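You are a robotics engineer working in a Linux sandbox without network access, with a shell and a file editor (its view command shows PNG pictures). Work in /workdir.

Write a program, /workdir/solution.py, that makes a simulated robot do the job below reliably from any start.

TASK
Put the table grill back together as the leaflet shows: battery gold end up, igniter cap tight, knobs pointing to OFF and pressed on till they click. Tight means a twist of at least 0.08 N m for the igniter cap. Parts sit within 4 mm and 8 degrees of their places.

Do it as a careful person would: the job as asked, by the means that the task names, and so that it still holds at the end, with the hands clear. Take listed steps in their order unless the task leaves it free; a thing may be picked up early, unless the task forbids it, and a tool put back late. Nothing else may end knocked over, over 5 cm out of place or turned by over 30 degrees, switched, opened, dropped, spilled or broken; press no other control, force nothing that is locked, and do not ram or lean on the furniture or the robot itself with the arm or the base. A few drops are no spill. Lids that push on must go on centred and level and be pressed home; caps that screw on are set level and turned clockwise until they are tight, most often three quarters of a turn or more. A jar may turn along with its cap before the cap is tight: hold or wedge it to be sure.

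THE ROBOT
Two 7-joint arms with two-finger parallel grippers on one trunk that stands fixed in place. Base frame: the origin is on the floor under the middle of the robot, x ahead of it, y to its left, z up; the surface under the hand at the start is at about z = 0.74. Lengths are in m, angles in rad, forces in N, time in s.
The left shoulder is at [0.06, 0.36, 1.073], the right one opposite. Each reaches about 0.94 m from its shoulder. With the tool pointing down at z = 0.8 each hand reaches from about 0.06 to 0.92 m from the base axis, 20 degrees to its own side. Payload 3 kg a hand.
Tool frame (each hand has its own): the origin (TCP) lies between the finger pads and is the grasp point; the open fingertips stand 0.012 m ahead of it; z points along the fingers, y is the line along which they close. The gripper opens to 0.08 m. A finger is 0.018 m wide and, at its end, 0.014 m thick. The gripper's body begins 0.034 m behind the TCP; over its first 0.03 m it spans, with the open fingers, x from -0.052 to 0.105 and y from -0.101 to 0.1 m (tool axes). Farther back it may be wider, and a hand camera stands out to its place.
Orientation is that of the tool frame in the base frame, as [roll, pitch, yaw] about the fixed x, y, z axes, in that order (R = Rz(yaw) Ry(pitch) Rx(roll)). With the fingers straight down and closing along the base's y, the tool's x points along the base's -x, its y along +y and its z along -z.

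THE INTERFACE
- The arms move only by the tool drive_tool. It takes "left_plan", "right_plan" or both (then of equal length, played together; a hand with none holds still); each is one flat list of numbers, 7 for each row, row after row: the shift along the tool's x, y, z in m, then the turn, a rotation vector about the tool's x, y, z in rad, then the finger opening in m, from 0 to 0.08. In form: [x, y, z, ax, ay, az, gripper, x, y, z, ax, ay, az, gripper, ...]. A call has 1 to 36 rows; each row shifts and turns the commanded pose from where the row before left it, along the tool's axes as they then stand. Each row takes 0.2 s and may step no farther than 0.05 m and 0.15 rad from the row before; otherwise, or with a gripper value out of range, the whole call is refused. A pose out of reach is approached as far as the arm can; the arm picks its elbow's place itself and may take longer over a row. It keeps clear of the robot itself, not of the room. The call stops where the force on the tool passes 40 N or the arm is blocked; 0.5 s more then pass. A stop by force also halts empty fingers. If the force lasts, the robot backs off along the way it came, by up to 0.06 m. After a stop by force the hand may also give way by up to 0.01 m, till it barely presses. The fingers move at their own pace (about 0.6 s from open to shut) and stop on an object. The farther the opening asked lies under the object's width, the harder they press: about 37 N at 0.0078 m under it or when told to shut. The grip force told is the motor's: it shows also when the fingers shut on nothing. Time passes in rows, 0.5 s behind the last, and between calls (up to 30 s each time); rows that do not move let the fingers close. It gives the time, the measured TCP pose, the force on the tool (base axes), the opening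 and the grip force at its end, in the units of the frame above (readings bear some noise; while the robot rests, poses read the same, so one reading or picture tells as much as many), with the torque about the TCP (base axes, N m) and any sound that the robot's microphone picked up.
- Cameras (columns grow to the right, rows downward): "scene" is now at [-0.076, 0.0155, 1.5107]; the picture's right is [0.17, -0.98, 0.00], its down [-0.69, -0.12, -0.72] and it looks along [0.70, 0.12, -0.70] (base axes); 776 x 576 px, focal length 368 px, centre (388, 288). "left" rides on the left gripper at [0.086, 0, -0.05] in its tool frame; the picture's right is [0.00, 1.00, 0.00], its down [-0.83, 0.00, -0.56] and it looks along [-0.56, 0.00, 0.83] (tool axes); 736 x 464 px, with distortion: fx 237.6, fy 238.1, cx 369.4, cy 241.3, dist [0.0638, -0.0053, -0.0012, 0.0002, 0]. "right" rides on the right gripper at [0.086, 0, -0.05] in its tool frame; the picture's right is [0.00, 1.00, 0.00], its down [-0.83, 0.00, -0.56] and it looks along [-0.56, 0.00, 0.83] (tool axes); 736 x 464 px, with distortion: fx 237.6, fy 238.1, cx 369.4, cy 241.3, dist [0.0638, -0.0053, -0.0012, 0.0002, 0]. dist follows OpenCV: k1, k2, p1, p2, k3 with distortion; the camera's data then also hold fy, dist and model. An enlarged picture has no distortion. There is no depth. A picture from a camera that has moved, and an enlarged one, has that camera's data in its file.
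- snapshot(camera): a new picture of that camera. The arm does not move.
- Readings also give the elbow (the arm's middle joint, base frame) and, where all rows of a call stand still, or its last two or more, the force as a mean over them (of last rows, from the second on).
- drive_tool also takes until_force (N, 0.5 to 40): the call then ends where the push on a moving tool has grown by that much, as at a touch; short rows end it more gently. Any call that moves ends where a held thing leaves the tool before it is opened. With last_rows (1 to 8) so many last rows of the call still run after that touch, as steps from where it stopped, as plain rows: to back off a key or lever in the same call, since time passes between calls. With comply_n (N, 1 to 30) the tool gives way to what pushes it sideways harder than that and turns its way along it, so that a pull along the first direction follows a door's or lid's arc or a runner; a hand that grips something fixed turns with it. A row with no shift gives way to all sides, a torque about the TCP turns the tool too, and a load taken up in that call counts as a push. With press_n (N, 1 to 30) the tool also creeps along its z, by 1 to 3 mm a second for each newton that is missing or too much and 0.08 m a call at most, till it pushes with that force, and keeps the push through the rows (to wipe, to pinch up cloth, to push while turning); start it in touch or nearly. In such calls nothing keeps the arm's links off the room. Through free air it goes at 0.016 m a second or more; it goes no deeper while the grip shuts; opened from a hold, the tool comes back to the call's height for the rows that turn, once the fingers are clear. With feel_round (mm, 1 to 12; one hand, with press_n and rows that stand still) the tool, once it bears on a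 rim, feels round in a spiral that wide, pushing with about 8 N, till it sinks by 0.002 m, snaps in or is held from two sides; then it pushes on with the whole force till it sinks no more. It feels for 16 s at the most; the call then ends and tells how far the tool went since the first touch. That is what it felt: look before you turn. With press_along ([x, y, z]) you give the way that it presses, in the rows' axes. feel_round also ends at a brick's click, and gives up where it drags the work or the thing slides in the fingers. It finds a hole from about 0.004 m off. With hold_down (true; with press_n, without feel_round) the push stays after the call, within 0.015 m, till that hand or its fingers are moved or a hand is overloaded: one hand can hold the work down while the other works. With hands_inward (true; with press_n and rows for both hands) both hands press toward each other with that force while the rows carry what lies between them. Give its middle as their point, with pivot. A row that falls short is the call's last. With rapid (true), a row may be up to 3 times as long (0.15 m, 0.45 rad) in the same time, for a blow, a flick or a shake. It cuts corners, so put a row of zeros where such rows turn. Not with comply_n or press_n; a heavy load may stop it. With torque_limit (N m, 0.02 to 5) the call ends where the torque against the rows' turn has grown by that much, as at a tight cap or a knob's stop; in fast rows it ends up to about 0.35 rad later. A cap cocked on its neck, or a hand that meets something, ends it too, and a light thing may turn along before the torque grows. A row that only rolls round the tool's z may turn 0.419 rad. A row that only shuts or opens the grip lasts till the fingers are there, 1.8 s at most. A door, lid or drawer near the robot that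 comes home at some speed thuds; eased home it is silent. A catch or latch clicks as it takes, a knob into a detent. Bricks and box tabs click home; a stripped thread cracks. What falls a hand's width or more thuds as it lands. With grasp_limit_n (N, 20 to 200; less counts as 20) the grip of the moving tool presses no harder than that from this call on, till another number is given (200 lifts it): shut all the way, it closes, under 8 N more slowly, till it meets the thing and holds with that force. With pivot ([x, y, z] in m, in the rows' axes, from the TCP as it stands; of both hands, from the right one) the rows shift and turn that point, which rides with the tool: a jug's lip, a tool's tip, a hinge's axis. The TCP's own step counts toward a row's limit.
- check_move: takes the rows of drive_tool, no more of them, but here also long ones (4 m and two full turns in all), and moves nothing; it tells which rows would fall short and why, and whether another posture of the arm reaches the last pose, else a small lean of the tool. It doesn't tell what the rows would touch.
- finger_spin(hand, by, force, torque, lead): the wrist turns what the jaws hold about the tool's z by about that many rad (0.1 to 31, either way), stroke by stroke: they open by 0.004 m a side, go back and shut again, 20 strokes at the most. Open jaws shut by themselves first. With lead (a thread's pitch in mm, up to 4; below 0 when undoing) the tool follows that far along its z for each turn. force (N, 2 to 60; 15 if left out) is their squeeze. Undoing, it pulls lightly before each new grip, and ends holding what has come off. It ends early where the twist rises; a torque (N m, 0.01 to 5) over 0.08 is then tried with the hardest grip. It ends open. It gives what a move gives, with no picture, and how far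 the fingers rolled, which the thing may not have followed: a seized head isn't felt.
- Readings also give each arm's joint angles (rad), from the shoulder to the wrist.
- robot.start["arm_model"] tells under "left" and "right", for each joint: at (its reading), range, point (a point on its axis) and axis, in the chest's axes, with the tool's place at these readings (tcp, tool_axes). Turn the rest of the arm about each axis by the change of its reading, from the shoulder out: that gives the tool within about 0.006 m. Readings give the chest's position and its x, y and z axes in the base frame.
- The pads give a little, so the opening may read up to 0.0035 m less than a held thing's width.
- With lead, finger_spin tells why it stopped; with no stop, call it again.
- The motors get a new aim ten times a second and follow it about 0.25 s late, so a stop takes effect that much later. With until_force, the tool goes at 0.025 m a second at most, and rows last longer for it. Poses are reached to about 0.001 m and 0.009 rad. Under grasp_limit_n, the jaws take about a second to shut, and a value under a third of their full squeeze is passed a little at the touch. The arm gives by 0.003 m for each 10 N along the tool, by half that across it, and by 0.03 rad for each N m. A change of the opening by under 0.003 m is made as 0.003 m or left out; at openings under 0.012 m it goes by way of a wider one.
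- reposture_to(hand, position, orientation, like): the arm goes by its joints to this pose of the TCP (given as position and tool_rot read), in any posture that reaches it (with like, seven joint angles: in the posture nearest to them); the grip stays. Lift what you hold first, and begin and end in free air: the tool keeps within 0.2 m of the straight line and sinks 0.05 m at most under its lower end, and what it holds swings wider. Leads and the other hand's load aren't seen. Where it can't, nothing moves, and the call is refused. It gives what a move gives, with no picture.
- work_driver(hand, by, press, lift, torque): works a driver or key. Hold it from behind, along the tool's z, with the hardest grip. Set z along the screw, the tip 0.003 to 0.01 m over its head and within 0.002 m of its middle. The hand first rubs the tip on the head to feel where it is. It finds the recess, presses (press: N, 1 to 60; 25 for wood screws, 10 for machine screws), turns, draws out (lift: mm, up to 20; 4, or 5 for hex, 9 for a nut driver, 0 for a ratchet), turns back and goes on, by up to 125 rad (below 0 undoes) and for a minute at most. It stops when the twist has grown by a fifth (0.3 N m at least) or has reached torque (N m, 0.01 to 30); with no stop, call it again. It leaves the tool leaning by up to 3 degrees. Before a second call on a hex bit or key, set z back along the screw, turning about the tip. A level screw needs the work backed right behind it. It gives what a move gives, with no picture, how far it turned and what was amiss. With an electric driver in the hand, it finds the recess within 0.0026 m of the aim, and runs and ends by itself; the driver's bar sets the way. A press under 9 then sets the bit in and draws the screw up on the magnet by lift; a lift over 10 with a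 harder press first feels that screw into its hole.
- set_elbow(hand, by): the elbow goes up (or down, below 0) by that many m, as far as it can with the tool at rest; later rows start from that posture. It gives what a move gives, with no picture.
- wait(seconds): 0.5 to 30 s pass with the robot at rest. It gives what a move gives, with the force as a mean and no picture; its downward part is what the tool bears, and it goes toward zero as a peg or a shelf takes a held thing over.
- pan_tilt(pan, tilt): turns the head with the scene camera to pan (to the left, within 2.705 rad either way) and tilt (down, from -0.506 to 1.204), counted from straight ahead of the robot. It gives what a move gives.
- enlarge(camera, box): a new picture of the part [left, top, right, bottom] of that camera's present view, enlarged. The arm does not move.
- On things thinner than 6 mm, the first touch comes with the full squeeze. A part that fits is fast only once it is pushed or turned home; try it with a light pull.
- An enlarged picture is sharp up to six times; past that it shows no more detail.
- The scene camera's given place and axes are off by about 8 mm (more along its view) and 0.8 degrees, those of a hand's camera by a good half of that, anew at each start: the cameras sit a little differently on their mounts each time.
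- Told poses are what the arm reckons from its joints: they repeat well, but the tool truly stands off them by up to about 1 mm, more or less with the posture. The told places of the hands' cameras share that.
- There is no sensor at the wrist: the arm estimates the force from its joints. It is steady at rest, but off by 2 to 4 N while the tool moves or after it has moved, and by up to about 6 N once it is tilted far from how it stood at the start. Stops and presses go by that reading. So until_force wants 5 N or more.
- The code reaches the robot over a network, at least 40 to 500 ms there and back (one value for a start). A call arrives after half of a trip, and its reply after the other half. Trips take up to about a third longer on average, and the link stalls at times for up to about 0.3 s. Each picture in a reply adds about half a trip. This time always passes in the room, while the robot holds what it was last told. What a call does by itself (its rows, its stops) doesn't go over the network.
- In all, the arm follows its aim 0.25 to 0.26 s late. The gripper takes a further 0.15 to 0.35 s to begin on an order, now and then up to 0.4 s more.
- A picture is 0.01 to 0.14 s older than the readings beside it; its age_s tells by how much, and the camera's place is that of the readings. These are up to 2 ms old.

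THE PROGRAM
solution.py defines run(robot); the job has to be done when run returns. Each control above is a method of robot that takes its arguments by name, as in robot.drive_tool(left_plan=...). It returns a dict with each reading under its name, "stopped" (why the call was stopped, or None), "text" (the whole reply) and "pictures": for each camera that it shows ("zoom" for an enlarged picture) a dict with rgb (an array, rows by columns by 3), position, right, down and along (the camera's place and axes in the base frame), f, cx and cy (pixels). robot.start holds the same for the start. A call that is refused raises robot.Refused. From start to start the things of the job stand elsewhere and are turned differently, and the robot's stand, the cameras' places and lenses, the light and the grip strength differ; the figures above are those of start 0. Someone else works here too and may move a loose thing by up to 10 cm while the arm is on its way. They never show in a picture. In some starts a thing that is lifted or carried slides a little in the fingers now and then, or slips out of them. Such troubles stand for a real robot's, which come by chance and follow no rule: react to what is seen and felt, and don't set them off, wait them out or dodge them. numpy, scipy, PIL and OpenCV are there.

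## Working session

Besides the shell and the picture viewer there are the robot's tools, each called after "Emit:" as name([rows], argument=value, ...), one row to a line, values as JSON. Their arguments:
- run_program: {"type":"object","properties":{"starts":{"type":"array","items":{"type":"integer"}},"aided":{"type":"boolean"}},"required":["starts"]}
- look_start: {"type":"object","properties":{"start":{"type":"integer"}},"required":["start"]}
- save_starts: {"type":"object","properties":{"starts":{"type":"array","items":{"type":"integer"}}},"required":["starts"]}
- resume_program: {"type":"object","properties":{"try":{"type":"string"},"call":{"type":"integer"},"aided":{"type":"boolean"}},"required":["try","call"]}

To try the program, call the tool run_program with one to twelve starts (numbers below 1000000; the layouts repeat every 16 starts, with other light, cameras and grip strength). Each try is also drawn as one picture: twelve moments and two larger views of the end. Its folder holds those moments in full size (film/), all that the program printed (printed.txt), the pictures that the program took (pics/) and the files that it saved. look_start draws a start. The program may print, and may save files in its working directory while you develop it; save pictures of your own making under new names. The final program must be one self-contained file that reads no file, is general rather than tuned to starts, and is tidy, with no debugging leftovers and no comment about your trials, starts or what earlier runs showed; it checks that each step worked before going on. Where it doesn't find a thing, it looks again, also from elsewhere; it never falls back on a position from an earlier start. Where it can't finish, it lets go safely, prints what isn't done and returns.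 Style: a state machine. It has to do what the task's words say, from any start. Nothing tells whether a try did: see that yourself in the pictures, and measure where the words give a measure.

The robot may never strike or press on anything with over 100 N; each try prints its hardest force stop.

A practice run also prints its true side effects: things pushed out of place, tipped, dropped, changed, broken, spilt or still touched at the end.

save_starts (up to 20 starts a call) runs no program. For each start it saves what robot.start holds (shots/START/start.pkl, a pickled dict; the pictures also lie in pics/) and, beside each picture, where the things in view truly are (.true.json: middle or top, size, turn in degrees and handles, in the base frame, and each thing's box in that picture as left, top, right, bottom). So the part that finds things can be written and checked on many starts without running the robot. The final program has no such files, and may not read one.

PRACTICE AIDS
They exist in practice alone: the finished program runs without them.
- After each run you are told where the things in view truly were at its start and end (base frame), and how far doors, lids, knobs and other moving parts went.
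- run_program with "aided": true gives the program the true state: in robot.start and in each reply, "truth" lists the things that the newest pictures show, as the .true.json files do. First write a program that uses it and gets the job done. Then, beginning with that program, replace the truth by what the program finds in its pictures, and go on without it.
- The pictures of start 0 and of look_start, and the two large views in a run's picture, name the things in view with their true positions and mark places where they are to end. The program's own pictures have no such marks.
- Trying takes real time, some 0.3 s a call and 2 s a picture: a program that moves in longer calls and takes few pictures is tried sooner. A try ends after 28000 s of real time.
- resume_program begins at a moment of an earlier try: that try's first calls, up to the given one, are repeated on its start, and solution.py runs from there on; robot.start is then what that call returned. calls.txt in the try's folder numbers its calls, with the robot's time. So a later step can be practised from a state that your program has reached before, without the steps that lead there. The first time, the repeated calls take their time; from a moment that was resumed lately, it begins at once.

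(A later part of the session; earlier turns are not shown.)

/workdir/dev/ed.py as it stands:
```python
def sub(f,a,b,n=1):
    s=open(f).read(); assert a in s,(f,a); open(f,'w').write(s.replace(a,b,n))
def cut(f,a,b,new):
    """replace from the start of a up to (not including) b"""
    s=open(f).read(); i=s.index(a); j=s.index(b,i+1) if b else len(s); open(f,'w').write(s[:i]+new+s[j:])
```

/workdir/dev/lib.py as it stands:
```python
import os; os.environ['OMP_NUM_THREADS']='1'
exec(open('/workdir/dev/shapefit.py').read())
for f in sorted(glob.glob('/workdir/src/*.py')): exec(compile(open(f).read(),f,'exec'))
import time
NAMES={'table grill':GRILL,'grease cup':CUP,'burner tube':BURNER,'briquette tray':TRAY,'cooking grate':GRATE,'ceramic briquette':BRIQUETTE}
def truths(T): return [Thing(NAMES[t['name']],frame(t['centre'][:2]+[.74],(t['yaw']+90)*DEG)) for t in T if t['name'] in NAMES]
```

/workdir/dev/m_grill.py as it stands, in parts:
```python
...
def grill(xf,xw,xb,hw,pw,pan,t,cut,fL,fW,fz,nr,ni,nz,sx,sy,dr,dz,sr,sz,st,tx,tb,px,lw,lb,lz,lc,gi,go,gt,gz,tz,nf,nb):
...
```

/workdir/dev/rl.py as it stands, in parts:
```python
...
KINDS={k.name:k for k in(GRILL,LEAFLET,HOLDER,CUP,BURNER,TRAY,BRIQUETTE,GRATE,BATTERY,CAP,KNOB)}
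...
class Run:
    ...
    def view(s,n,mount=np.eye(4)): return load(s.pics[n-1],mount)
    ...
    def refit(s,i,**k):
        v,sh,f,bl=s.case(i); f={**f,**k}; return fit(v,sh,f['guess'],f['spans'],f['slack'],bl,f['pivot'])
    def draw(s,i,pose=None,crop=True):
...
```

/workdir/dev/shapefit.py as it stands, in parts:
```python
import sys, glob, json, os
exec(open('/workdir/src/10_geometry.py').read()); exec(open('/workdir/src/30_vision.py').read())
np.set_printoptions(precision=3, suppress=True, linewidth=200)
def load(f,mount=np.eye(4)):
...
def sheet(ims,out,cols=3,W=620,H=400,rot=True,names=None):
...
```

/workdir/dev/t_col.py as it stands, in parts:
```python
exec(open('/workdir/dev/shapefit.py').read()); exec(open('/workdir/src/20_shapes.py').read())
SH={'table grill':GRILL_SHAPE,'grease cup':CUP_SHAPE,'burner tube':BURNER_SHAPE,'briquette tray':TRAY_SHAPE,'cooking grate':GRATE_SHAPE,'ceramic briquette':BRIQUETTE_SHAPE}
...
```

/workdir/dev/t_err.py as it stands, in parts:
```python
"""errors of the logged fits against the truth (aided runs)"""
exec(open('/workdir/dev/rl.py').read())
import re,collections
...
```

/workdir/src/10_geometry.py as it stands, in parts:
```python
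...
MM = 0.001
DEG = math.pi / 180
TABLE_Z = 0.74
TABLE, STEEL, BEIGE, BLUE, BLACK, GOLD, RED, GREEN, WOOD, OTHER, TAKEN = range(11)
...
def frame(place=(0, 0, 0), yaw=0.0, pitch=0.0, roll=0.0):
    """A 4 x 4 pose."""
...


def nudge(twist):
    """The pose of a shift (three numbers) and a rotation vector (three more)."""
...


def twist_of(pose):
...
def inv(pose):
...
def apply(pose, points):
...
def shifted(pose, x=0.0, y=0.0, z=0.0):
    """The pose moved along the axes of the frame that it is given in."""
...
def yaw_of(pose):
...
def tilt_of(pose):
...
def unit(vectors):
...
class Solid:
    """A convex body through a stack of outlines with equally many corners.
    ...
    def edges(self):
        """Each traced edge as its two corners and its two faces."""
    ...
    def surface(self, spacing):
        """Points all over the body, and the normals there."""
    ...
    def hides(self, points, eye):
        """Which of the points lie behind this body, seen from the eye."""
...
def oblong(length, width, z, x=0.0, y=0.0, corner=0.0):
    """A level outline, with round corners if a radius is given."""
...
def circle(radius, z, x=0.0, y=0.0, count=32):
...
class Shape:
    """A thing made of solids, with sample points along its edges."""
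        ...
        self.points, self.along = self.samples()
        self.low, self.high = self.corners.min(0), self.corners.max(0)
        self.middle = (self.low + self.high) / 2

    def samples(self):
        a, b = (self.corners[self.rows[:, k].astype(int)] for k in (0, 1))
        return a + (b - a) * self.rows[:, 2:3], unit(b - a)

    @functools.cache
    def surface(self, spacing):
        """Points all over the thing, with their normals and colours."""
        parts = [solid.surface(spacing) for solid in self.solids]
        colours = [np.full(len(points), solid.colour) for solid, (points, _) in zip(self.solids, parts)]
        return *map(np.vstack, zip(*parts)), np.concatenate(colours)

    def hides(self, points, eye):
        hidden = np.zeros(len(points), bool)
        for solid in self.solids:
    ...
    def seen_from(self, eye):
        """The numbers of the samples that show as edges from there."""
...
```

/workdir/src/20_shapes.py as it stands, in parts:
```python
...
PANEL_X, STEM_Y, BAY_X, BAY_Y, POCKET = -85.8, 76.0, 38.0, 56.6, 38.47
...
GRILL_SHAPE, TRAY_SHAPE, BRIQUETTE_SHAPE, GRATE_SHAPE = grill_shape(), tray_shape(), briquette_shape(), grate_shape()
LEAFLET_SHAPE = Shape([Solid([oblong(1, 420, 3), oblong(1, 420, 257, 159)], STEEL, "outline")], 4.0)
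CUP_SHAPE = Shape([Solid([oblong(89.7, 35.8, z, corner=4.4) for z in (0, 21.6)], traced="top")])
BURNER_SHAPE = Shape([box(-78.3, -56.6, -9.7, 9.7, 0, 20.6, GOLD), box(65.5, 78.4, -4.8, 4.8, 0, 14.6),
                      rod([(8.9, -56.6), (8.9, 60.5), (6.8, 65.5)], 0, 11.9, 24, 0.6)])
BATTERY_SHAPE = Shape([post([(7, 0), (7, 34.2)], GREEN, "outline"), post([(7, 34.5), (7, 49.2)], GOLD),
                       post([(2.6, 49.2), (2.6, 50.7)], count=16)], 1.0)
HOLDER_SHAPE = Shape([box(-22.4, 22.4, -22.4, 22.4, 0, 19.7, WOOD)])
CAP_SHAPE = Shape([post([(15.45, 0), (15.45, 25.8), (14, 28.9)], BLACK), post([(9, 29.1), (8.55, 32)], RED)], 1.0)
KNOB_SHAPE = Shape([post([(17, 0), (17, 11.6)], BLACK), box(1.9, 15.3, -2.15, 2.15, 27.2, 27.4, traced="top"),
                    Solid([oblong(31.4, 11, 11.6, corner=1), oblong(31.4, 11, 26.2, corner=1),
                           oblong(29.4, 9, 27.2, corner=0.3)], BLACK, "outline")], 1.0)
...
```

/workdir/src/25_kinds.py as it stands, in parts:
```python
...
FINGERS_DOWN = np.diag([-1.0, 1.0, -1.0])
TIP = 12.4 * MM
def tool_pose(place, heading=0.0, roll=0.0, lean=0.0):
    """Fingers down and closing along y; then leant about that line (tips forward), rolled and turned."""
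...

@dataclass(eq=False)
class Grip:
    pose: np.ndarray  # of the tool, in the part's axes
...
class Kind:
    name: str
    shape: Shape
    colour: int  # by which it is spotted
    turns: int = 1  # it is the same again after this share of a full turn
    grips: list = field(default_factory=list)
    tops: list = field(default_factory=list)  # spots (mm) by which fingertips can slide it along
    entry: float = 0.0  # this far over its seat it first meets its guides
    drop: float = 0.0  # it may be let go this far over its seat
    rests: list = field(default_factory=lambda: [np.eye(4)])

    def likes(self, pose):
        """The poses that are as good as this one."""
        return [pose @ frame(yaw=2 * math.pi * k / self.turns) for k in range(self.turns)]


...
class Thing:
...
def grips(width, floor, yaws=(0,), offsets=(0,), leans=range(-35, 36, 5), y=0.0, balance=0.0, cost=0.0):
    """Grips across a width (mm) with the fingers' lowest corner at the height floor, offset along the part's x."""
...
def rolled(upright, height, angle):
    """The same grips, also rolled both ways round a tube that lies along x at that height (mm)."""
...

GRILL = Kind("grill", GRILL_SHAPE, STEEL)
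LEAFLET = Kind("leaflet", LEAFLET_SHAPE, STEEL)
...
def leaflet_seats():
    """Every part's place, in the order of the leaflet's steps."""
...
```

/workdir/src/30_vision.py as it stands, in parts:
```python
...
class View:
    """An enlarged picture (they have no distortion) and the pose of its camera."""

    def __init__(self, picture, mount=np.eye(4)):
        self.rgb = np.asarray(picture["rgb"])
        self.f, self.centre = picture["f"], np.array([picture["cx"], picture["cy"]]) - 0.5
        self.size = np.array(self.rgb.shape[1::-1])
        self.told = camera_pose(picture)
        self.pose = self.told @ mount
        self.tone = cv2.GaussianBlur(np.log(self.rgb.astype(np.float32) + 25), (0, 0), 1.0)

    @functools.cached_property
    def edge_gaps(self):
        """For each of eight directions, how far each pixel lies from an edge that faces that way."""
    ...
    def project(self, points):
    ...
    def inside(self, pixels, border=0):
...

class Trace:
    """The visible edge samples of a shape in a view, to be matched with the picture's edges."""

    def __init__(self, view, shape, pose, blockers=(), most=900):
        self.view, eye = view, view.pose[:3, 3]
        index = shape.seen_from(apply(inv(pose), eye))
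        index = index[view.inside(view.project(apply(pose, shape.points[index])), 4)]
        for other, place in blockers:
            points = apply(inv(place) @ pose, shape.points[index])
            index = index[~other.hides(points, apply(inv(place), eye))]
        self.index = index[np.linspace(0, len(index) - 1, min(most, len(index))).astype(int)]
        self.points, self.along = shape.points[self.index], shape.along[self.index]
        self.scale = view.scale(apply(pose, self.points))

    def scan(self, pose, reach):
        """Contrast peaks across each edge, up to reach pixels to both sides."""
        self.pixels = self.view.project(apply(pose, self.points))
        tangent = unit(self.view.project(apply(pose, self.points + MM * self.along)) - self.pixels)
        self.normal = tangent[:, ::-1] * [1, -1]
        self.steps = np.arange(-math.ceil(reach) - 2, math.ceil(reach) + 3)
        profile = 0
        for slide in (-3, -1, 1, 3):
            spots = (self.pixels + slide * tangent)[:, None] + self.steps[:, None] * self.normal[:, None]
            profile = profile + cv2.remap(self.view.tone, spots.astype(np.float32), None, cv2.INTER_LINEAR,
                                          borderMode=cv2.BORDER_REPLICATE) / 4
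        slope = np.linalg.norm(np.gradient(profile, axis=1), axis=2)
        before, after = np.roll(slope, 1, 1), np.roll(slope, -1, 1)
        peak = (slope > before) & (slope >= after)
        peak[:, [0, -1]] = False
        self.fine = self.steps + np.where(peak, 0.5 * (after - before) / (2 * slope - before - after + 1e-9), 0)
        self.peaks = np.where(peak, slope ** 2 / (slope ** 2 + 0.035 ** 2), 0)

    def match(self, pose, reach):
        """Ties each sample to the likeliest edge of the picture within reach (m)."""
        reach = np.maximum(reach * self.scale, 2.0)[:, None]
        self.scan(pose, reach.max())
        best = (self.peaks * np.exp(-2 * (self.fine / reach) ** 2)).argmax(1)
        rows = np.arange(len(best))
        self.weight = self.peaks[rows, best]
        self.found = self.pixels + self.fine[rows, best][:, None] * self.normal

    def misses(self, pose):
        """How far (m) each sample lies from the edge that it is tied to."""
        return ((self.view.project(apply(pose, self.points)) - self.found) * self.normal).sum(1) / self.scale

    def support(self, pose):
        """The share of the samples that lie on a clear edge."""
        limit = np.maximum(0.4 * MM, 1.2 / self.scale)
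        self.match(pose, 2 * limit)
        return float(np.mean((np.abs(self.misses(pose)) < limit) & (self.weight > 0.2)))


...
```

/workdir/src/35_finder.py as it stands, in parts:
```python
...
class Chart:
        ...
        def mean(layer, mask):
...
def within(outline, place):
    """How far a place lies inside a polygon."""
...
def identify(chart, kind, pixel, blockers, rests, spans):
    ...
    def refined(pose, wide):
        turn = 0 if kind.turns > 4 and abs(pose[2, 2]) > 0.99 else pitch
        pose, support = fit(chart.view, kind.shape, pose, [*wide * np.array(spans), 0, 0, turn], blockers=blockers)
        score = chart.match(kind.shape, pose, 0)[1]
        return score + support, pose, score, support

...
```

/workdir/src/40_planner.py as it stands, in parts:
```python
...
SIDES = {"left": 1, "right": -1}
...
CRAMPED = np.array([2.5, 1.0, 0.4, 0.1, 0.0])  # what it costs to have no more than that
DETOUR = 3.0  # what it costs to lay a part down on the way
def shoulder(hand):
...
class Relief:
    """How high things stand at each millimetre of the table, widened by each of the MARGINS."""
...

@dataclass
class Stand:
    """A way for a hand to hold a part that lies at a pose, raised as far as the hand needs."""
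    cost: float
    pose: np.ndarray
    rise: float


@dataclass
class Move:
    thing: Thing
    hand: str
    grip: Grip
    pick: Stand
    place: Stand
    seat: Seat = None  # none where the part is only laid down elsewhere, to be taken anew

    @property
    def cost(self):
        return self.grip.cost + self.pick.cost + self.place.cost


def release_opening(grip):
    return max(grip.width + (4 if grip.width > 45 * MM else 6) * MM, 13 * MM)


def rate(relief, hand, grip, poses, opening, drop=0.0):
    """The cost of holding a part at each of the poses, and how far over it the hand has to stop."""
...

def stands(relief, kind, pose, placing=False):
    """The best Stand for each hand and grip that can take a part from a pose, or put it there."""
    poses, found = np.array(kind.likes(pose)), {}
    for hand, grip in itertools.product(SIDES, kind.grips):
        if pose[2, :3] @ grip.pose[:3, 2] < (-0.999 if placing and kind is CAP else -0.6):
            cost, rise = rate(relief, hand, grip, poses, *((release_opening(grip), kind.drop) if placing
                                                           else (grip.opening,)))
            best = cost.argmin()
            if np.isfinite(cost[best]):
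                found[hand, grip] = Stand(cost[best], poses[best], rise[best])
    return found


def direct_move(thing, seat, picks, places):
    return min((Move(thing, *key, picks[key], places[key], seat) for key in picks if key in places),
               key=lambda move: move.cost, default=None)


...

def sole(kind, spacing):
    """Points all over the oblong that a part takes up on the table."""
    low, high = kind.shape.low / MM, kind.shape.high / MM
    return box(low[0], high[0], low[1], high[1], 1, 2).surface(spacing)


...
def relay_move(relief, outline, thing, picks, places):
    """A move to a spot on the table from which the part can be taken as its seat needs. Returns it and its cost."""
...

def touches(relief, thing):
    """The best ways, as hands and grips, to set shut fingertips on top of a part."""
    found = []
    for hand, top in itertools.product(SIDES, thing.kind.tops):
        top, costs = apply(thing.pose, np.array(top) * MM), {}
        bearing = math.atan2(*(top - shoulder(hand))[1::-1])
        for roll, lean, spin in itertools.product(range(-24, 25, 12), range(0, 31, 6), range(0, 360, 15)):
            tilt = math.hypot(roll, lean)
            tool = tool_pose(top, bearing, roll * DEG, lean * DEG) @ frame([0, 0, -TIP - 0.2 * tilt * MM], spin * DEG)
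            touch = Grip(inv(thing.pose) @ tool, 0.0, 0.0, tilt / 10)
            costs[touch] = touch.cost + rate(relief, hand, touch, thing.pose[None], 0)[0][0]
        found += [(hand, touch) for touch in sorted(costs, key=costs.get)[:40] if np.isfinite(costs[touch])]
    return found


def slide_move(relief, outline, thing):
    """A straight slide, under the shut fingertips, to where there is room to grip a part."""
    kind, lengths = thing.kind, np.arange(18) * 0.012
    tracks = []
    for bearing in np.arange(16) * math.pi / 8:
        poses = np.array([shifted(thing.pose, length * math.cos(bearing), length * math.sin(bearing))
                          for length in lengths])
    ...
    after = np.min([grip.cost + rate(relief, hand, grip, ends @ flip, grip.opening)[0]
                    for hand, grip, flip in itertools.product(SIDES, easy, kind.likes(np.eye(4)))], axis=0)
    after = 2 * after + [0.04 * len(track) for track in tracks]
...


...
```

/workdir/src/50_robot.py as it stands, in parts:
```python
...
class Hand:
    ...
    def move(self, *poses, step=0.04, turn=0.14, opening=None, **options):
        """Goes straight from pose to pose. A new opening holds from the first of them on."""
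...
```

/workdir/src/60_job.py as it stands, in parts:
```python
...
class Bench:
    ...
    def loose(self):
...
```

```bash
cd /workdir && cp -r src /tmp/src_013 && cp -r src data/src_013 && python3 - <<'E'
exec(open('dev/ed.py').read())
sub('src/20_shapes.py','''CUP_SHAPE = Shape([Solid([oblong(89.7, 35.8, z, corner=4.4) for z in (0, 21.6)], traced="top")])''',
'''CUP_SHAPE = Shape([Solid([oblong(89.7, 35.8, z, corner=4.4) for z in (0, 21.6)], traced="top"),
                   Solid([oblong(86.8, 33.3, z, corner=3.1) for z in (21.6, 21.8)], traced="top")])''')
f='src/30_vision.py'
sub(f,'''    """An enlarged picture (they have no distortion) and the pose of its camera."""

    def __init__(self, picture, mount=np.eye(4)):
        self.rgb = np.asarray(picture["rgb"])
''','''    """An enlarged picture (they have no distortion), the pose of its camera, and the hand that blocks part of it."""

    def __init__(self, picture, mount=np.eye(4)):
        self.rgb, self.hand, self.blockers = np.asarray(picture["rgb"]), None, []
''')
cut(f,'class Trace:',None,'''class Trace:
    """The visible edge samples of a shape in a view, to be matched with the picture's edges."""

    def __init__(self, view, shape, pose, blockers=(), most=900):
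        self.view, eye = view, view.pose[:3, 3]
        index = shape.seen_from(apply(inv(pose), eye))
        index = index[view.inside(view.project(apply(pose, shape.points[index])), 4)]
        for other, place in [*blockers, *view.blockers]:
            points = apply(inv(place) @ pose, shape.points[index])
            index = index[~other.hides(points, apply(inv(place), eye))]
        self.index = index[np.linspace(0, len(index) - 1, min(most, len(index))).astype(int)]
        self.points, self.along = shape.points[self.index], shape.along[self.index]
        self.scale = view.scale(apply(pose, self.points))

    def scan(self, pose, reach):
        """Contrast peaks across each edge, up to reach pixels to both sides."""
        self.pixels = self.view.project(apply(pose, self.points))
        tangent = unit(self.view.project(apply(pose, self.points + MM * self.along)) - self.pixels)
        self.normal = tangent[:, ::-1] * [1, -1]
        steps, profile = np.arange(-math.ceil(reach) - 2, math.ceil(reach) + 3), 0
        for slide in (-3, -1, 1, 3):
            spots = (self.pixels + slide * tangent)[:, None] + steps[:, None] * self.normal[:, None]
            profile = profile + cv2.remap(self.view.tone, spots.astype(np.float32), None, cv2.INTER_LINEAR,
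                                          borderMode=cv2.BORDER_REPLICATE) / 4
        slope = np.linalg.norm(np.gradient(profile, axis=1), axis=2)
        before, after = np.roll(slope, 1, 1), np.roll(slope, -1, 1)
        peak = (slope > before) & (slope >= after)
        peak[:, [0, -1]] = False
        self.fine = steps + np.where(peak, 0.5 * (after - before) / (2 * slope - before - after + 1e-9), 0)
        self.peaks = np.where(peak, slope ** 2 / (slope ** 2 + 0.035 ** 2), 0)

    def match(self, pose, reach):
        """Ties each sample to the likeliest edge of the picture within reach (m)."""
        reach = np.maximum(reach * self.scale, 2.0)[:, None]
        self.scan(pose, reach.max())
        best = (self.peaks * np.exp(-2 * (self.fine / reach) ** 2)).argmax(1)
        rows = np.arange(len(best))
        self.weight = self.peaks[rows, best]
        self.found = self.pixels + self.fine[rows, best][:, None] * self.normal

    def misses(self, pose):
        """How far (m) each sample lies from the edge that it is tied to."""
        return ((self.view.project(apply(pose, self.points)) - self.found) * self.normal).sum(1) / self.scale

    def hits(self, pose):
        """Which of the samples lie on a clear edge."""
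        limit = np.maximum(0.4 * MM, 1.2 / self.scale)
        self.match(pose, 2 * limit)
        return (np.abs(self.misses(pose)) < limit) & (self.weight > 0.2)

    def linearise(self, pose, nudged, size):
        """Notes how the samples move toward each of some poses, a small share (size) of the way out."""
        self.scan(pose, 0)
        self.rates = np.array([self.view.project(apply(other, self.points)) - self.pixels for other in nudged]) / size
        return (self.rates * self.normal).sum(2)

    def scores(self, grid, blur):
        """How near to edges the samples lie, for each mix (a row of the grid) of those moves."""
        sector = np.rint(np.arctan2(*self.normal.T[::-1]) * 8 / math.pi).astype(int) % 8
        u, v = (np.clip(self.pixels[:, k] + grid @ self.rates[..., k] + 0.5, 0, self.view.size[k] - 1).astype(int)
                for k in (0, 1))
        return np.exp(-0.5 * (self.view.edge_gaps[sector, v, u] / blur) ** 2).sum(1)


def traces_of(views, shape, pose, blockers, most):
    traces = [Trace(view, shape, pose, blockers, most // len(views)) for view in views]
    return [trace for trace in traces if len(trace.index) >= 25]


def search(traces, pose, pivot, spans):
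    """The best pose within some shifts and turns (spans, along the axes of the pivot frame), coarse to fine."""
    def moved(twist):
        return pivot @ nudge(twist) @ inv(pivot) @ pose

    axes = np.diag(spans)[spans > 0]
    across = np.hstack([trace.linearise(pose, [moved(1e-3 * axis) for axis in axes], 1e-3) for trace in traces])
    sweeps = np.sqrt(np.mean(across ** 2, axis=1)) + 1e-6
    step = finest = max(0.3 * MM * max(trace.scale.mean() for trace in traces), 0.8)
    while np.prod(2 * np.ceil(sweeps / step) + 1) > 16000:
        step *= 1.15
    counts = np.ceil(sweeps / step).astype(int)
    grid, cell = np.array(list(itertools.product(*[np.linspace(-1, 1, 2 * n + 1) for n in counts]))), 1 / counts
    while True:
        scores = sum(trace.scores(grid, 0.6 * (step + finest)) for trace in traces) / across.shape[1]
        grid = grid[np.argsort(0.01 * (grid ** 2).sum(1) - scores)[:40]]
        if step <= finest:
            return moved(grid[0] @ axes)
        step, cell = step / 2, cell / 2
        around = np.array(list(itertools.product((-1, 0, 1), repeat=len(axes)))) * cell
        grid = np.unique((grid[:, None] + around).reshape(-1, len(axes)).round(6), axis=0)


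def settle(views, shape, pose, guess, play, blockers, pivot):
    """Draws a pose onto the nearest edges, held to the guess by springs as soft as the play."""
    def moved(values):
        return pivot @ nudge(values @ np.diag(play)[play > 0]) @ inv(pivot) @ guess

    def misses(pose):
        return np.concatenate([trace.misses(pose) for trace in traces])

    values = twist_of(inv(pivot) @ pose @ inv(guess) @ pivot)[play > 0] / play[play > 0]
    traces, springs = traces_of(views, shape, pose, blockers, 900), np.eye(len(values))
    if not traces:
        return pose, 0.0
    for reach in (1.4 * MM, 0.9 * MM, 0.6 * MM):
        for trace in traces:
            trace.match(pose, reach)
        weight, scale = np.hstack([(trace.weight, trace.scale) for trace in traces])
        blur = np.maximum(reach / 4, 0.6 / scale)
        for _ in range(4):
            now = misses(pose)
            rates = np.array([misses(moved(values + 0.01 * axis)) - now for axis in springs]) / 0.01
            pulls = rates * weight / (1 + (now / blur) ** 2) / (4 * blur) ** 2
            values = values - np.linalg.solve(pulls @ rates.T + springs, pulls @ now + values)
            pose = moved(values)
    return pose, float(np.concatenate([trace.hits(pose) for trace in traces]).mean())


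def likeliest(fits):
    """Of fits in the order of how likely they were beforehand, a later one wins only if it is clearly better."""
    return functools.reduce(lambda best, other: other if other[1] > best[1] + 0.05 else best, fits)


def fit(views, shape, guess, spans, slack=np.zeros(6), blockers=(), pivot=None):
    """Fits a shape to some pictures. Returns the pose and the share of its edges that were found.

    spans are the shifts and turns that are searched; slack is the play left in the other directions.
    """
    spans, pose = np.array(spans, float), guess
    pivot = frame(apply(guess, shape.middle)) if pivot is None else pivot
    for part in (1, 0.2) if spans[3:].max() > 0.1 else (1,):
        traces = traces_of(views, shape, pose, blockers, 300)
        if not traces:
            return guess, 0.0
        pose = search(traces, pose, pose @ inv(guess) @ pivot, part * spans)
    play = np.maximum(spans, slack)
    return likeliest([settle(views, shape, guess, guess, np.minimum(play, [MM] * 3 + [0.02] * 3), blockers, pivot),
                      settle(views, shape, pose, guess, play, blockers, pivot)])
''')
sub('src/35_finder.py','fit(chart.view, kind.shape','fit([chart.view], kind.shape')
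sub('dev/rl.py',"return fit(v,sh","return fit([v],sh")
E
grep -n "def overlay" -A12 dev/shapefit.py | head -30
cat > dev/t_re.py <<'E'
"""refits logged cases with the present code: t_re.py RUNS KIND STATE [python expr for spans]"""
exec(open('/workdir/dev/rl.py').read())
import re,collections
np.set_printoptions(precision=1,suppress=True,linewidth=200)
def cases(runs,kinds,states):
    for d in sorted(glob.glob(f'/workdir/runs/{runs}')):
        R=Run(d.split('/')[-1]); T=pickle.load(open(d+'/dev.pkl','rb'))['truth']; st={}
        for l in open(d+'/log.txt'):
            if m:=re.match(r'([A-Z_]+) after',l): s=m[1]; n=0
            if m:=re.match(r' +fit(\d+)',l): n+=1; st[int(m[1])]=s[:3]+('+' if n>1 and s=='APPROACH' else '')
        for i,f in enumerate(R.fits):
            k=KINDS.get(f['shape'])
            if k and re.search(kinds,k.name) and re.fullmatch(states,st[i]):
                c=[np.array(t['centre']) for t in T.get(f['pic'],[]) if NAMES[t['name']] is k]; p=apply(f['pose'],k.shape.middle)
                yield R,i,f,k,st[i],(min(c,key=lambda t:np.linalg.norm(p-t))+[0,0,.0055*(k is GRILL)] if c else p)
if __name__=='__main__' and len(sys.argv)>3:
    E=collections.defaultdict(list); t0=time.time()
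    for R,i,f,k,st,c in cases(*sys.argv[1:4]):
        if f['support']<.45: continue
        s=list(f['spans']); kw=dict(spans=eval(sys.argv[4])) if len(sys.argv)>4 else {}
        p,su=R.refit(i,**kw); e=(apply(p,k.shape.middle)-c)*1e3
        if not R.name.endswith('013_start3'): E[k.name,st].append([*e,su*100])
        if np.linalg.norm(e)>2.6: print(R.name[4:],i,k.name,st,f"{f['support']:.2f}->{su:.2f}",e)
    for k,v in sorted(E.items()): print(k,len(v),np.mean(v,0),np.std(v,0),'min',round(np.min(v,0)[3]))
    print('time',round(time.time()-t0))
E
python3 dev/t_re.py '013*' cup 'APP|CAR|CHE' | tail -20
```

```text
6:def overlay(v,shape,pose,blockers=(),gain=1.3,crop=True,im=None):
7-    t=Trace(v,shape,pose,blockers,3000); 
8-    if im is None: im=np.clip(v.rgb[...,::-1]*gain,0,255).astype(np.uint8).copy()
9-    if len(t.index)<2: return im
10-    t.support(pose); ok=(np.abs(t.misses(pose))<np.maximum(.4e-3,1.2/t.scale))&(t.weight>.2)
11-    for p,o in zip(t.pixels,ok): cv2.circle(im,(int(p[0]*16),int(p[1]*16)),18,(0,255,0) if o else (255,0,255),-1,cv2.LINE_AA,4)
12-    if crop:
13-        lo=np.maximum(t.pixels.min(0)-25,0).astype(int); hi=(t.pixels.max(0)+25).astype(int); im=im[lo[1]:hi[1],lo[0]:hi[0]]
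14-    return im
15-def sheet(ims,out,cols=3,W=620,H=400,rot=True,names=None):
16-    a=[]
17-    for k,i in enumerate(ims):
18-        s=min(W/i.shape[1],H/i.shape[0]); i=cv2.resize(i,None,fx=s,fy=s,interpolation=cv2.INTER_AREA if s<1 else cv2.INTER_CUBIC)
start12 13 grease cup APP 0.96->0.71 [ 2.6  0.6 -3.9]
start12 16 grease cup CHE 0.93->0.81 [  9.5  -0.8 -10.5]
start2 12 grease cup CAR 0.96->0.98 [ 2.6 -1.1  0.5]
start3 18 grease cup APP 0.77->0.59 [1.8 2.5 0.1]
start3 20 grease cup APP 0.77->0.63 [ 2.2  2.3 -0. ]
start3 21 grease cup CAR 1.00->1.00 [-2.8  3.   0.9]
start3 22 grease cup CHE 0.97->0.91 [-1.7  2.5  2. ]
start3 23 grease cup APP 0.62->0.73 [-3.6 -1.5  2.6]
start3 25 grease cup CAR 0.90->0.79 [-6.8 -2.  -0.5]
start8 10 grease cup APP 0.75->0.70 [ 6.9 -0.4 -0.1]
('grease cup', 'APP') 19 [ 0.   0.1 -0.4 86.9] [1.9 0.5 0.9 7.6] min 70
('grease cup', 'CAR') 18 [ 0.3  0.1 -0.3 93.5] [0.9 0.5 0.6 5. ] min 79
('grease cup', 'CHE') 18 [ 0.4  0.1 -0.9 94.7] [2.3 0.5 2.4 4.8] min 81
time 13
```

```bash
cd /workdir && sed -i 's/t.support(pose); ok=.*/ok=t.hits(pose)/' dev/shapefit.py && (python3 dev/t_re.py '013*' . 'APP' '[.016,.016,.008,0,0,s[5]]' | grep -v "^start3" | tail -22) & (cd /workdir; python3 dev/t_re.py '013*' grill 'AIM' '[.012,.012,.008,0,0,s[5]]' | tail -8); wait
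```

```text
('grill', 'AIM') 150 [ 0.3 -0.1 -0.1 82.5] [0.6 0.6 0.4 5.9] min 64
time 37
start6 97 briquette APP 0.90->0.90 [-0.5  2.6 -0.6]
('battery', 'APP') 5 [ 0.1  0.1 -0.2 95.1] [0.1 0.1 0.1 0.9] min 94
('briquette', 'APP') 118 [ 0.3  0.1 -0.7 85.6] [0.6 0.7 0.3 4.7] min 73
('burner', 'APP') 22 [ 0.2  0.1 -0.  93. ] [0.6 0.5 0.3 5.6] min 78
('grate', 'APP') 16 [ 0.2  0.3 -0.8 89.1] [0.6 0.4 0.5 3. ] min 86
('grease cup', 'APP') 19 [-0.5  0.1 -0.2 89.6] [0.9 0.5 0.3 6.2] min 73
('igniter cap', 'APP') 7 [ 0.   0.  -0.1 92.2] [0.1 0.1 0.1 3.5] min 86
('knob', 'APP') 12 [ 0.  -0.  -0.  95.7] [0.1 0.1 0.2 2.5] min 90
('tray', 'APP') 18 [ 0.1  0.2 -0.6 92.2] [0.6 0.6 0.4 1.5] min 89
time 47
```

```bash
cd /workdir && python3 - <<'E'
exec(open('dev/ed.py').read())
f='src/25_kinds.py'
sub(f,'''    rests: list = field(default_factory=lambda: [np.eye(4)])
''','''    makeshifts: list = field(default_factory=list)  # grips for when none of the proper ones will do
    rests: list = field(default_factory=lambda: [np.eye(4)])  # how it can lie on the table, upright first
''')
cut(f,'GRILL = Kind(','@dataclass(eq=False)\nclass Seat','''STEEP = (-55, -50, -45, -40, 40, 45, 50, 55)
GRILL = Kind("grill", GRILL_SHAPE, STEEL)
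LEAFLET = Kind("leaflet", LEAFLET_SHAPE, STEEL)
HOLDER = Kind("battery holder", HOLDER_SHAPE, WOOD, 4)
CUP = Kind("grease cup", CUP_SHAPE, STEEL, 2, grips(35.8, 8, offsets=range(-30, 31, 10)), [], 4 * MM, 12 * MM,
           rolled(grips(41, 12, offsets=(-38, -30, 30, 38)), 15, 12))
BURNER = Kind("burner", BURNER_SHAPE, GOLD, 1,
              rolled(grips(17.9, 6.5, (0, 180), range(-42, 29, 14), balance=-10), 11.3, 8), [], 23 * MM, 19 * MM,
              grips(19.4, 6, (0, 180), (-66,)))
TRAY = Kind("tray", TRAY_SHAPE, BLUE, 2, grips(49.8, 2, offsets=range(-60, 61, 15)),
            [(k * POCKET, 0, 4) for k in (-1.5, -0.5, 0.5, 1.5)], 8 * MM, 6 * MM)
BRIQUETTE = Kind("briquette", BRIQUETTE_SHAPE, BEIGE, 2,
                 grips(40.9, 7, offsets=(-8, 0, 8)) + grips(33.1, 7, (90,), cost=0.5), [], 8 * MM, 4.5 * MM,
                 [grip for yaw in range(0, 180, 10)
                  for grip in grips(np.abs(frame(yaw=yaw * DEG)[0, :2]) @ (40.9, 33.1), 7, (yaw,), cost=0.5)])
GRATE = Kind("grate", GRATE_SHAPE, STEEL, 1, grips(5.2, 17, (0, 180), range(-24, 25, 12), y=-48.6),
             [(0, 14, 7.1), (55, 14, 7.1), (-55, 14, 7.1)], 10 * MM, 2 * MM)
BATTERY = Kind("battery", BATTERY_SHAPE, GOLD, 24, grips(14, 37), [], 39 * MM, 15 * MM, [], [frame([0, 0, 4 * MM])])
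CAP = Kind("igniter cap", CAP_SHAPE, BLACK, 24, grips(30.9, 13), [], 11 * MM)
KNOB = Kind("knob", KNOB_SHAPE, BLACK, 1, grips(11, 13, (0, 180)), [], 10 * MM, 0,
            grips(34, 2.5, range(0, 360, 15), cost=0.5))
RAKE_GRIPS = [grip for grip in grips(5.2, 17, (0, 180), (-24, 24), range(-50, 51, 5), y=-48.6)
              if grip.pose[0, 2] * np.sign(grip.pose[0, 3]) < -0.2]


''')
f='src/40_planner.py'
sub(f,'''    seat: Seat = None  # none where the part is only laid down elsewhere, to be taken anew
''','''    seat: Seat = None  # none where the part is only laid down elsewhere, to be taken anew
    stroke: "Stroke" = None  # what a grate has to rake before it is laid back
''')
sub(f,'''def release_opening(''','''@dataclass
class Stroke:
    """The part that is raked, how far, and the rake's pose at the outset."""
    thing: Thing
    pull: np.ndarray
    start: np.ndarray


def release_opening(''')
cut(f,'def stands(','def direct_move','''def stands(relief, kind, pose, choice, drop=0.0, placing=False):
    """The best Stand for each hand, and each grip of the choice, that can take a part from a pose or put it there."""
    poses, found = np.array(kind.likes(pose)), {}
    for hand, grip in itertools.product(SIDES, choice):
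        if pose[2, :3] @ grip.pose[:3, 2] < (-0.999 if placing and kind is CAP else -0.55):
            cost, rise = rate(relief, hand, grip, poses, release_opening(grip) if placing else grip.opening, drop)
            best = cost.argmin()
            if np.isfinite(cost[best]):
                found[hand, grip] = Stand(cost[best], poses[best], rise[best])
    return found


def spare_depth(thing):
    """By how much the fingers may stay short of their proper depth on a part. That is for parts in the grill."""
    return min(thing.kind.drop, 6 * MM) * (thing.pose[2, 3] > TABLE_Z + 0.025)


''')
cut(f,'def touches(',None,'''def ways_out(relief, outline, thing):
    """Straight tracks along the table to where a part can be gripped, the best for each bearing, with their costs."""
    kind, lengths, found = thing.kind, np.arange(18) * 0.012, []
    easy = sorted(kind.grips, key=lambda grip: grip.cost)[:16]
    for bearing in np.arange(36) * 10 * DEG:
        poses = np.array([shifted(thing.pose, length * math.cos(bearing), length * math.sin(bearing))
                          for length in lengths])
        clear = relief.rise(sole(kind, 5 * MM), poses) < 0
        free = [number == 0 or clear[number, min(number // 2, 2)] and within(outline, pose[:3, 3]) > 0.06
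                for number, pose in enumerate(poses)]
        poses = poses[:(free + [False]).index(False)]
        after = np.min([grip.cost + rate(relief, hand, grip, poses @ flip, grip.opening)[0]
                        for hand, grip, flip in itertools.product(SIDES, easy, kind.likes(np.eye(4))[:24:1])], axis=0)
        costs = after[1:] + after[:-1] + 3 * lengths[1:len(poses)]
        if np.isfinite(costs).any():
            found.append((costs.min(), poses[:costs.argmin() + 2]))
    return sorted(found, key=lambda way: way[0])


def touches(relief, thing):
    """The best ways, as hands and grips, to set shut fingertips into a part."""
    found = []
    for hand, top in itertools.product(SIDES, thing.kind.tops):
        top, costs = apply(thing.pose, np.array(top) * MM), {}
        bearing = math.atan2(*(top - shoulder(hand))[1::-1])
        for roll, lean, spin in itertools.product(range(-24, 25, 12), range(0, 31, 6), range(0, 360, 15)):
            tilt = math.hypot(roll, lean)
            tool = tool_pose(top, bearing, roll * DEG, lean * DEG) @ frame([0, 0, -TIP - 0.2 * tilt * MM], spin * DEG)
            touch = Grip(inv(thing.pose) @ tool, 0.0, 0.0, tilt / 10)
            costs[touch] = touch.cost + rate(relief, hand, touch, thing.pose[None], 0)[0][0]
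        found += [(hand, touch) for touch in sorted(costs, key=costs.get)[:40] if np.isfinite(costs[touch])]
    return found


def slide_move(relief, thing, ways):
    """A slide along one of the ways, under the shut fingertips."""
    moves = []
    for (cost, track), (hand, touch) in itertools.product(ways[:8], touches(relief, thing)):
        lever, ahead = touch.pose[:3, 3] * [1, 1, 0], unit(apply(inv(track[0]), track[-1, :3, 3]))
        swerve = (1.2 * np.linalg.norm(lever) - lever @ ahead) / 0.02
        moves.append(Move(thing, hand, touch, Stand(rate(relief, hand, touch, track, 0)[0].max(), track[0], 0.0),
                          Stand(cost + swerve, track[-1], 0.0)))
    return min((move for move in moves if np.isfinite(move.cost)), key=lambda move: move.cost, default=None)


def strokes(thing, track, slope):
    """Strokes along a track for a grate that slopes down to its end +x, which dips in behind the part."""
    pull, points = (track[-1] - track[0])[:3, 3], apply(thing.pose, thing.kind.shape.corners) - thing.pose[:3, 3]
    back, height = -unit(pull), min(13 * MM, 0.55 * points[:, 2].max())
    behind = (points @ back + np.maximum((points[:, 2] - height - 3 * MM) / math.tan(slope), 7 * MM)).max() + 7 * MM
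    edge = frame(thing.pose[:3, 3] + behind * back + [0, 0, height], math.atan2(back[1], back[0]), slope)
    return [Stroke(thing, pull - 0.01 * back, edge @ frame([-GRATE_SHAPE.high[0], aside * MM, 0]))
            for aside in range(-28, 29, 7)]


def rake_move(things, thing, ways):
    """A move in which a loose grate draws a part out from where no hand can get at it."""
    best = None, np.inf
    for grate in (other for other in things if other.kind is GRATE and other is not thing and ways):
        relief = Relief([other for other in things if other not in (thing, grate)])
        picks = stands(Relief([other for other in things if other is not grate]), GRATE, grate.pose, RAKE_GRIPS)
        for slope in (20 * DEG, 27 * DEG, 34 * DEG) * (grate.pose[2, 3] < TABLE_Z + 0.01):
            prices, plans = zip(*((cost, stroke) for cost, track in ways for stroke in strokes(thing, track, slope)))
            poses = np.array([shifted(plan.start, *share * plan.pull) for plan in plans for share in np.linspace(0, 1, 6)])
            room = np.where(relief.rise(GRATE_SHAPE.surface(6 * MM), poses) < 0, CRAMPED, np.inf).min(1)
            prices = np.add(prices, room.reshape(-1, 6).max(1))
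            clear = np.flatnonzero(np.isfinite(prices))
            for (hand, grip), pick in picks.items() if len(clear) else ():
                flip = frame(yaw=math.pi * (grip.pose[0, 2] < 0))
                held = poses.reshape(-1, 6, 4, 4)[clear].reshape(-1, 4, 4) @ flip
                costs = prices[clear] + rate(relief, hand, grip, held, grip.width)[0].reshape(-1, 6).max(1)
                if costs.min() + grip.cost + pick.cost < best[1]:
                    plan = plans[clear[costs.argmin()]]
                    best = (Move(grate, hand, grip, pick, pick, stroke=replace(plan, start=plan.start @ flip)),
                            costs.min() + grip.cost + pick.cost)
    return best[0]


def next_move(things, loose, outline, goals):
    """Picks the hardest of the seats (goals maps them to poses) and a move that brings a loose part nearer to it."""
    def cheapest(options):
        return min((stand.cost + grip.cost for (_, grip), stand in options.items()), default=np.inf)

    kind, relief = loose[0].kind, Relief([thing for thing in things if thing not in loose])
    options = {seat: places for seat, goal in goals.items()
               if (places := stands(relief, kind, goal, kind.grips, kind.drop, True))}
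    if not options:
        return None
    seat = max(options, key=lambda seat: cheapest(options[seat]))
    reliefs = {thing: Relief([other for other in things if other is not thing]) for thing in loose}
    picks = {thing: stands(reliefs[thing], kind, thing.pose, kind.grips, spare_depth(thing)) for thing in loose}
    direct = min(filter(None, (direct_move(thing, seat, picks[thing], options[seat]) for thing in loose)),
                 key=lambda move: move.cost, default=None)
    if direct and direct.cost < cheapest(options[seat]) + DETOUR:
        return direct
    for thing in sorted(loose, key=lambda thing: cheapest(picks[thing])):
        choice = picks[thing] or stands(reliefs[thing], kind, thing.pose, kind.makeshifts, spare_depth(thing))
        relay, cost = relay_move(reliefs[thing], outline, thing, choice, options[seat])
        if direct and direct.cost < cost + DETOUR / 2:
            return direct
        if relay:
            return relay
    for thing in sorted(loose, key=lambda thing: thing.pose[0, 3]):
        ways = ways_out(reliefs[thing], outline, thing) if thing.pose[2, 3] < TABLE_Z + 2 * MM else []
        if move := slide_move(reliefs[thing], thing, ways) or rake_move(things, thing, ways):
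            return move
    return None
''')
sub(f,'kind.likes(np.eye(4))[:24:1]','kind.likes(np.eye(4))')
sub(f,"for slope in (20 * DEG, 27 * DEG, 34 * DEG) * (grate.pose[2, 3] < TABLE_Z + 0.01):","for slope in (20 * DEG, 27 * DEG, 34 * DEG) if grate.pose[2, 3] < TABLE_Z + 0.01 else ():")
sub(f,'def sole(','@functools.cache\ndef sole(')
E
ls data; cat dev/t_find.py | cut -c1-260
```

```text
mounts.pkl
s0.pkl
s1.pkl
s2.pkl
s3.pkl
s4.pkl
s5.pkl
s6.pkl
s7.pkl
smounts.pkl
src_013
w0.pkl
w1.pkl
w2.pkl
w3.pkl
w4.pkl
w5.pkl
w6.pkl
w7.pkl
exec(open('/workdir/dev/lib.py').read())
SM=pickle.load(open('data/smounts.pkl','rb')); ims=[]
for k in map(int,sys.argv[1:]):
    d=D(k); TT=truths(d['truth']); t0=time.time(); LOG.clear()
    w=View(d['log'][0]); c=Chart(w,1); out=c.table_outline(); g=spot(c,[GRILL],[],out,(.02,.015,.02))
    print(k,'grill',[(x.log,((x.pose-TT[0].pose)[:3,3]*1000).round()) for x in g],LOG,round(time.time()-t0,1),out.min(0),out.max(0)); LOG.clear()
    w=View(d['log'][0],SM[k]); c=Chart(w,1); out=c.table_outline(); known=[TT[0]]; c.cover(GRILL_SHAPE,TT[0].pose); l=spot(c,[LEAFLET],known,out,(.02,.02,0)); print('  leaflet',[x.log for x in l],LOG); LOG.clear(); known+=l
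    wanted=[CUP,HOLDER,BATTERY,CAP]+[BURNER,TRAY,GRATE,KNOB]*2+[BRIQUETTE]*8
    for p in d['log'][1:5]:
        c=Chart(View(p,SM[k]))
        for t in known: c.cover(t.kind.shape,t.pose)
        for t in spot(c,wanted,known,out): known.append(t); wanted.remove(t.kind)
    s=''
    for t in known[1:]:
        e=min([(np.linalg.norm((t.pose-u.pose)[:2,3])*1000,min(apart(p,u.pose)[1] for p in t.kind.likes(t.pose))/DEG) for u in TT if u.kind is t.kind],default=(0,0))
        s+=f' {t.kind.name[:5]} {t.log[2]}/{t.log[3]}'+(f'({e[0]:.0f},{e[1]:.0f})' if e[0]>2.5 or e[1]>2.5 else '')
    print(s); print('  missing',[w.name for w in wanted],'rejected',len(LOG),[l for l in LOG if .95<l[2]+l[3]<1.3],round(time.time()-t0,1))
    pickle.dump((out,[(t.kind.name,t.pose) for t in known]),open(f'data/w{k}.pkl','wb')); im=None
    for t in known: im=overlay(w,t.kind.shape,t.pose,crop=False,im=im,gain=1.)
    cv2.polylines(im,[np.int32(w.project(np.c_[out,np.full(len(out),.74)]))],True,(0,255,255)); ims.append(im[100:460,100:])
sheet(ims,'pics/t.png',2,900,480,rot=False)
```

```bash
cd /workdir && python3 - <<'E'
import pickle,glob
for d in glob.glob('runs/013*')+glob.glob('runs/009_start[47]'):
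    s=pickle.load(open(d+'/dev.pkl','rb'))['states'][0]; s['things'][0][1][2,3]=.74
    pickle.dump((s['outline'],s['things']),open(f"data/w{d.split('start')[1]}.pkl",'wb'))
E
cat > dev/t_plan.py <<'E'
exec(open('/workdir/dev/lib.py').read())
K={k.name:k for k in(GRILL,LEAFLET,HOLDER,CUP,BURNER,TRAY,BRIQUETTE,GRATE,BATTERY,CAP,KNOB)}
def show(m):
    def d(p):
        T=p@m.grip.pose; h,r,l=Rotation.from_matrix(T[:3,:3]@FINGERS_DOWN).as_euler('ZXY',degrees=True); return f'({T[0,3]:.2f},{T[1,3]:.2f} h{h:.0f} l{-l:.0f})'
    s=f"{m.thing.kind.name[:5]} {m.hand[0]} w{m.grip.width*1e3:.0f} {d(m.pick.pose)}c{m.pick.cost:.1f}"
    return s+(f" RAKE {m.stroke.thing.kind.name[:5]} {d(m.stroke.start)} slope {tilt_of(m.stroke.start)/DEG:.0f} pull {(m.stroke.pull[:2]*1e3).round()}" if m.stroke else f"->{d(m.place.pose)}c{m.place.cost:.1f} {'' if m.seat else 'RELAY'}")
def plan(out,things,say=print):
    G=things[0]; seats=leaflet_seats(); bad=0
    def goal(s): return (s.within.thing if s.within else G).pose@s.pose
    for it in range(45):
        todo=[s for s in seats if not s.thing]
        if not todo: break
        kind=todo[0].kind; loose=[t for t in things if t.kind is kind and not any(s.thing is t for s in seats)]; t1=time.time()
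        m=next_move(things,loose,out,{s:goal(s) for s in todo if s.kind is kind})
        if not m: print('  NO MOVE',kind.name,[(t.pose[:2,3].round(3),round(yaw_of(t.pose)/DEG),apply(inv(G.pose),t.pose[:3,3]).round(3)) for t in loose]); bad+=1; pickle.dump((out,[(t.kind.name,t.pose) for t in things],things.index(loose[0])),open(f'/tmp/nomove{k}.pkl','wb')); todo[0].thing=loose[0]; loose[0].pose=goal(todo[0]); continue
        if m.cost>6 or m.grip not in m.thing.kind.grips or m.thing.kind is not kind: say('  ',show(m),round(time.time()-t1),'s')
        if m.stroke: m.stroke.thing.pose=shifted(m.stroke.thing.pose,*(m.stroke.pull-.01*unit(m.stroke.pull)))
        else: m.thing.pose=m.place.pose
        if m.seat: m.seat.thing=m.thing
    return it,bad
if __name__=='__main__':
  for k in sys.argv[1:]:
    out,W=pickle.load(open(f'data/w{k}.pkl','rb')); t0=time.time(); print('== start',k)
    print('  moves,bad',plan(out,[Thing(K[n],p) for n,p in W]),'time',round(time.time()-t0))
E
python3 dev/t_plan.py 1 5 6 8 2 > /tmp/a.txt 2>&1 & python3 dev/t_plan.py 9 10 12 13 >/tmp/b.txt 2>&1; wait; tail -n 30 /tmp/a.txt /tmp/b.txt
```

```text
==> /tmp/a.txt <==
== start 1
   briqu r w53 (0.81,0.03 h70 l30)c0.7->(0.67,-0.04 h145 l30)c0.0 RELAY 1 s
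   grate l w0 (0.82,0.43 h-55 l-0)c0.2->(0.79,0.52 h-55 l-0)c0.5 RELAY 5 s
  moves,bad (26, 0) time 30
== start 5
   briqu r w52 (0.83,-0.07 h76 l30)c0.5->(0.59,-0.14 h140 l30)c0.0 RELAY 1 s
   grate l w0 (0.67,0.32 h-64 l-0)c0.0->(0.67,0.41 h-64 l-0)c0.5 RELAY 5 s
   grate l w0 (0.83,0.34 h-47 l-0)c0.3->(0.70,0.41 h-47 l-0)c1.1 RELAY 4 s
  moves,bad (25, 0) time 33
== start 6
   briqu r w40 (0.78,-0.17 h109 l15)c2.5->(0.62,-0.17 h10 l15)c0.0 RELAY 2 s
   briqu r w50 (0.90,-0.19 h56 l35)c1.2->(0.75,-0.25 h65 l35)c0.0 RELAY 1 s
   grate l w0 (0.85,0.25 h-53 l4)c0.7->(0.75,0.31 h-53 l4)c1.2 RELAY 4 s
  moves,bad (25, 0) time 26
== start 8
   briqu r w40 (0.85,-0.08 h65 l35)c3.1->(0.60,-0.17 h-175 l35)c0.0 RELAY 1 s
   grate l w0 (0.80,0.35 h-46 l-0)c0.0->(0.70,0.41 h-46 l-0)c1.0 RELAY 5 s
  moves,bad (26, 0) time 33
== start 2
  NO MOVE briquette [(array([ 0.779, -0.152]), -2, array([ 0.075, -0.184,  0.   ])), (array([ 0.83 , -0.162]), 172, array([ 0.127, -0.178,  0.   ]))]
   grate l w0 (0.87,0.27 h-66 l6)c0.6->(0.74,0.37 h-66 l6)c1.4 RELAY 3 s
  moves,bad (25, 1) time 31

==> /tmp/b.txt <==
== start 9
  NO MOVE briquette [(array([0.853, 0.026]), 160, array([ 0.138, -0.184,  0.   ]))]
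   grate l w0 (0.63,0.43 h-53 l-0)c0.0->(0.62,0.52 h-53 l-0)c0.5 RELAY 5 s
  moves,bad (24, 1) time 31
== start 10
  NO MOVE briquette [(array([0.865, 0.024]), 13, array([ 0.123, -0.168, -0.   ]))]
  moves,bad (22, 1) time 23
== start 12
   briqu r w53 (0.82,-0.06 h59 l20)c0.5->(0.66,-0.09 h70 l20)c0.0 RELAY 1 s
   grate r w5 (0.61,0.29 h1 l40)c1.1 RAKE briqu (0.87,-0.15 h10 l20) slope 20 pull [-199.  -35.] 3 s
   grate l w0 (0.82,0.37 h-44 l-0)c0.1->(0.79,0.45 h-44 l-0)c0.5 RELAY 5 s
  moves,bad (27, 0) time 33
== start 13
  NO MOVE grease cup [(array([ 0.938, -0.233]), 164, array([ 0.037, -0.38 ,  0.   ]))]
   grate l w0 (0.79,0.37 h-44 l-0)c0.0->(0.68,0.43 h-44 l-0)c1.1 RELAY 4 s
  moves,bad (24, 1) time 26
```

```bash
cd /workdir && cat > dev/t_no.py <<'E'
__name__='x'; exec(open('/workdir/dev/t_plan.py').read())
def top(out,things,mark=None,ways=()):
    h=Relief(things).heights[:,0].reshape(Relief.SIZE); im=cv2.applyColorMap(np.uint8(np.clip((h-.74)/.11,0,1)**.6*255),cv2.COLORMAP_VIRIDIS)
    px=lambda p:np.int32((np.asarray(p)[...,:2]-Relief.CORNER)*1e3)[...,::-1].copy()
    cv2.polylines(im,[px(out)],True,(255,255,255),2)
    if mark: cv2.circle(im,tuple(map(int,px(mark.pose[:3,3]))),6,(0,0,255),-1)
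    for c,t in ways: cv2.polylines(im,[px(t[:,:3,3])],False,(0,128,255),1)
    y=int((things[0].pose[1,3]+.8)*1e3); return im[200:780,max(y-560,0):y+560][::-1,::-1]
ims=[]
for k in sys.argv[1:]:
    out,W,i=pickle.load(open(f'/tmp/nomove{k}.pkl','rb')); things=[Thing(K[n],p) for n,p in W]; t=things[i]
    ways=ways_out(Relief([u for u in things if u is not t]),out,t); print(k,'ways',len(ways))
    for g in things:
        if g.kind is GRATE:
            P=stands(Relief([u for u in things if u is not g]),GRATE,g.pose,RAKE_GRIPS); print('  picks',sorted({(h[0],round(math.asin(gr.pose[0,2])/DEG),'under' if gr.pose[2,0]<0 else 'top') for h,gr in P if abs(gr.pose[0,2])>.4}),len(P))
    ims.append(top(out,things,t,ways))
sheet(ims,'pics/t.png',2,760,394,rot=False,names=sys.argv[1:])
E
python3 dev/t_no.py 2 9 10 13
```

```text
Traceback (most recent call last):
  File "/workdir/dev/t_no.py", line 1, in <module>
    __name__='x'; exec(open('/workdir/dev/t_plan.py').read())
                  ~~~~^^^^^^^^^^^^^^^^^^^^^^^^^^^^^^^^^^^^^^^
  File "<string>", line 1, in <module>
  File "<string>", line 3, in <module>
  File "/workdir/src/25_kinds.py", line 92, in <module>
    @dataclass(eq=False)
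     ~~~~~~~~~^^^^^^^^^^
AttributeError: 'NoneType' object has no attribute '__dict__'. Did you mean: '__dir__'?
```

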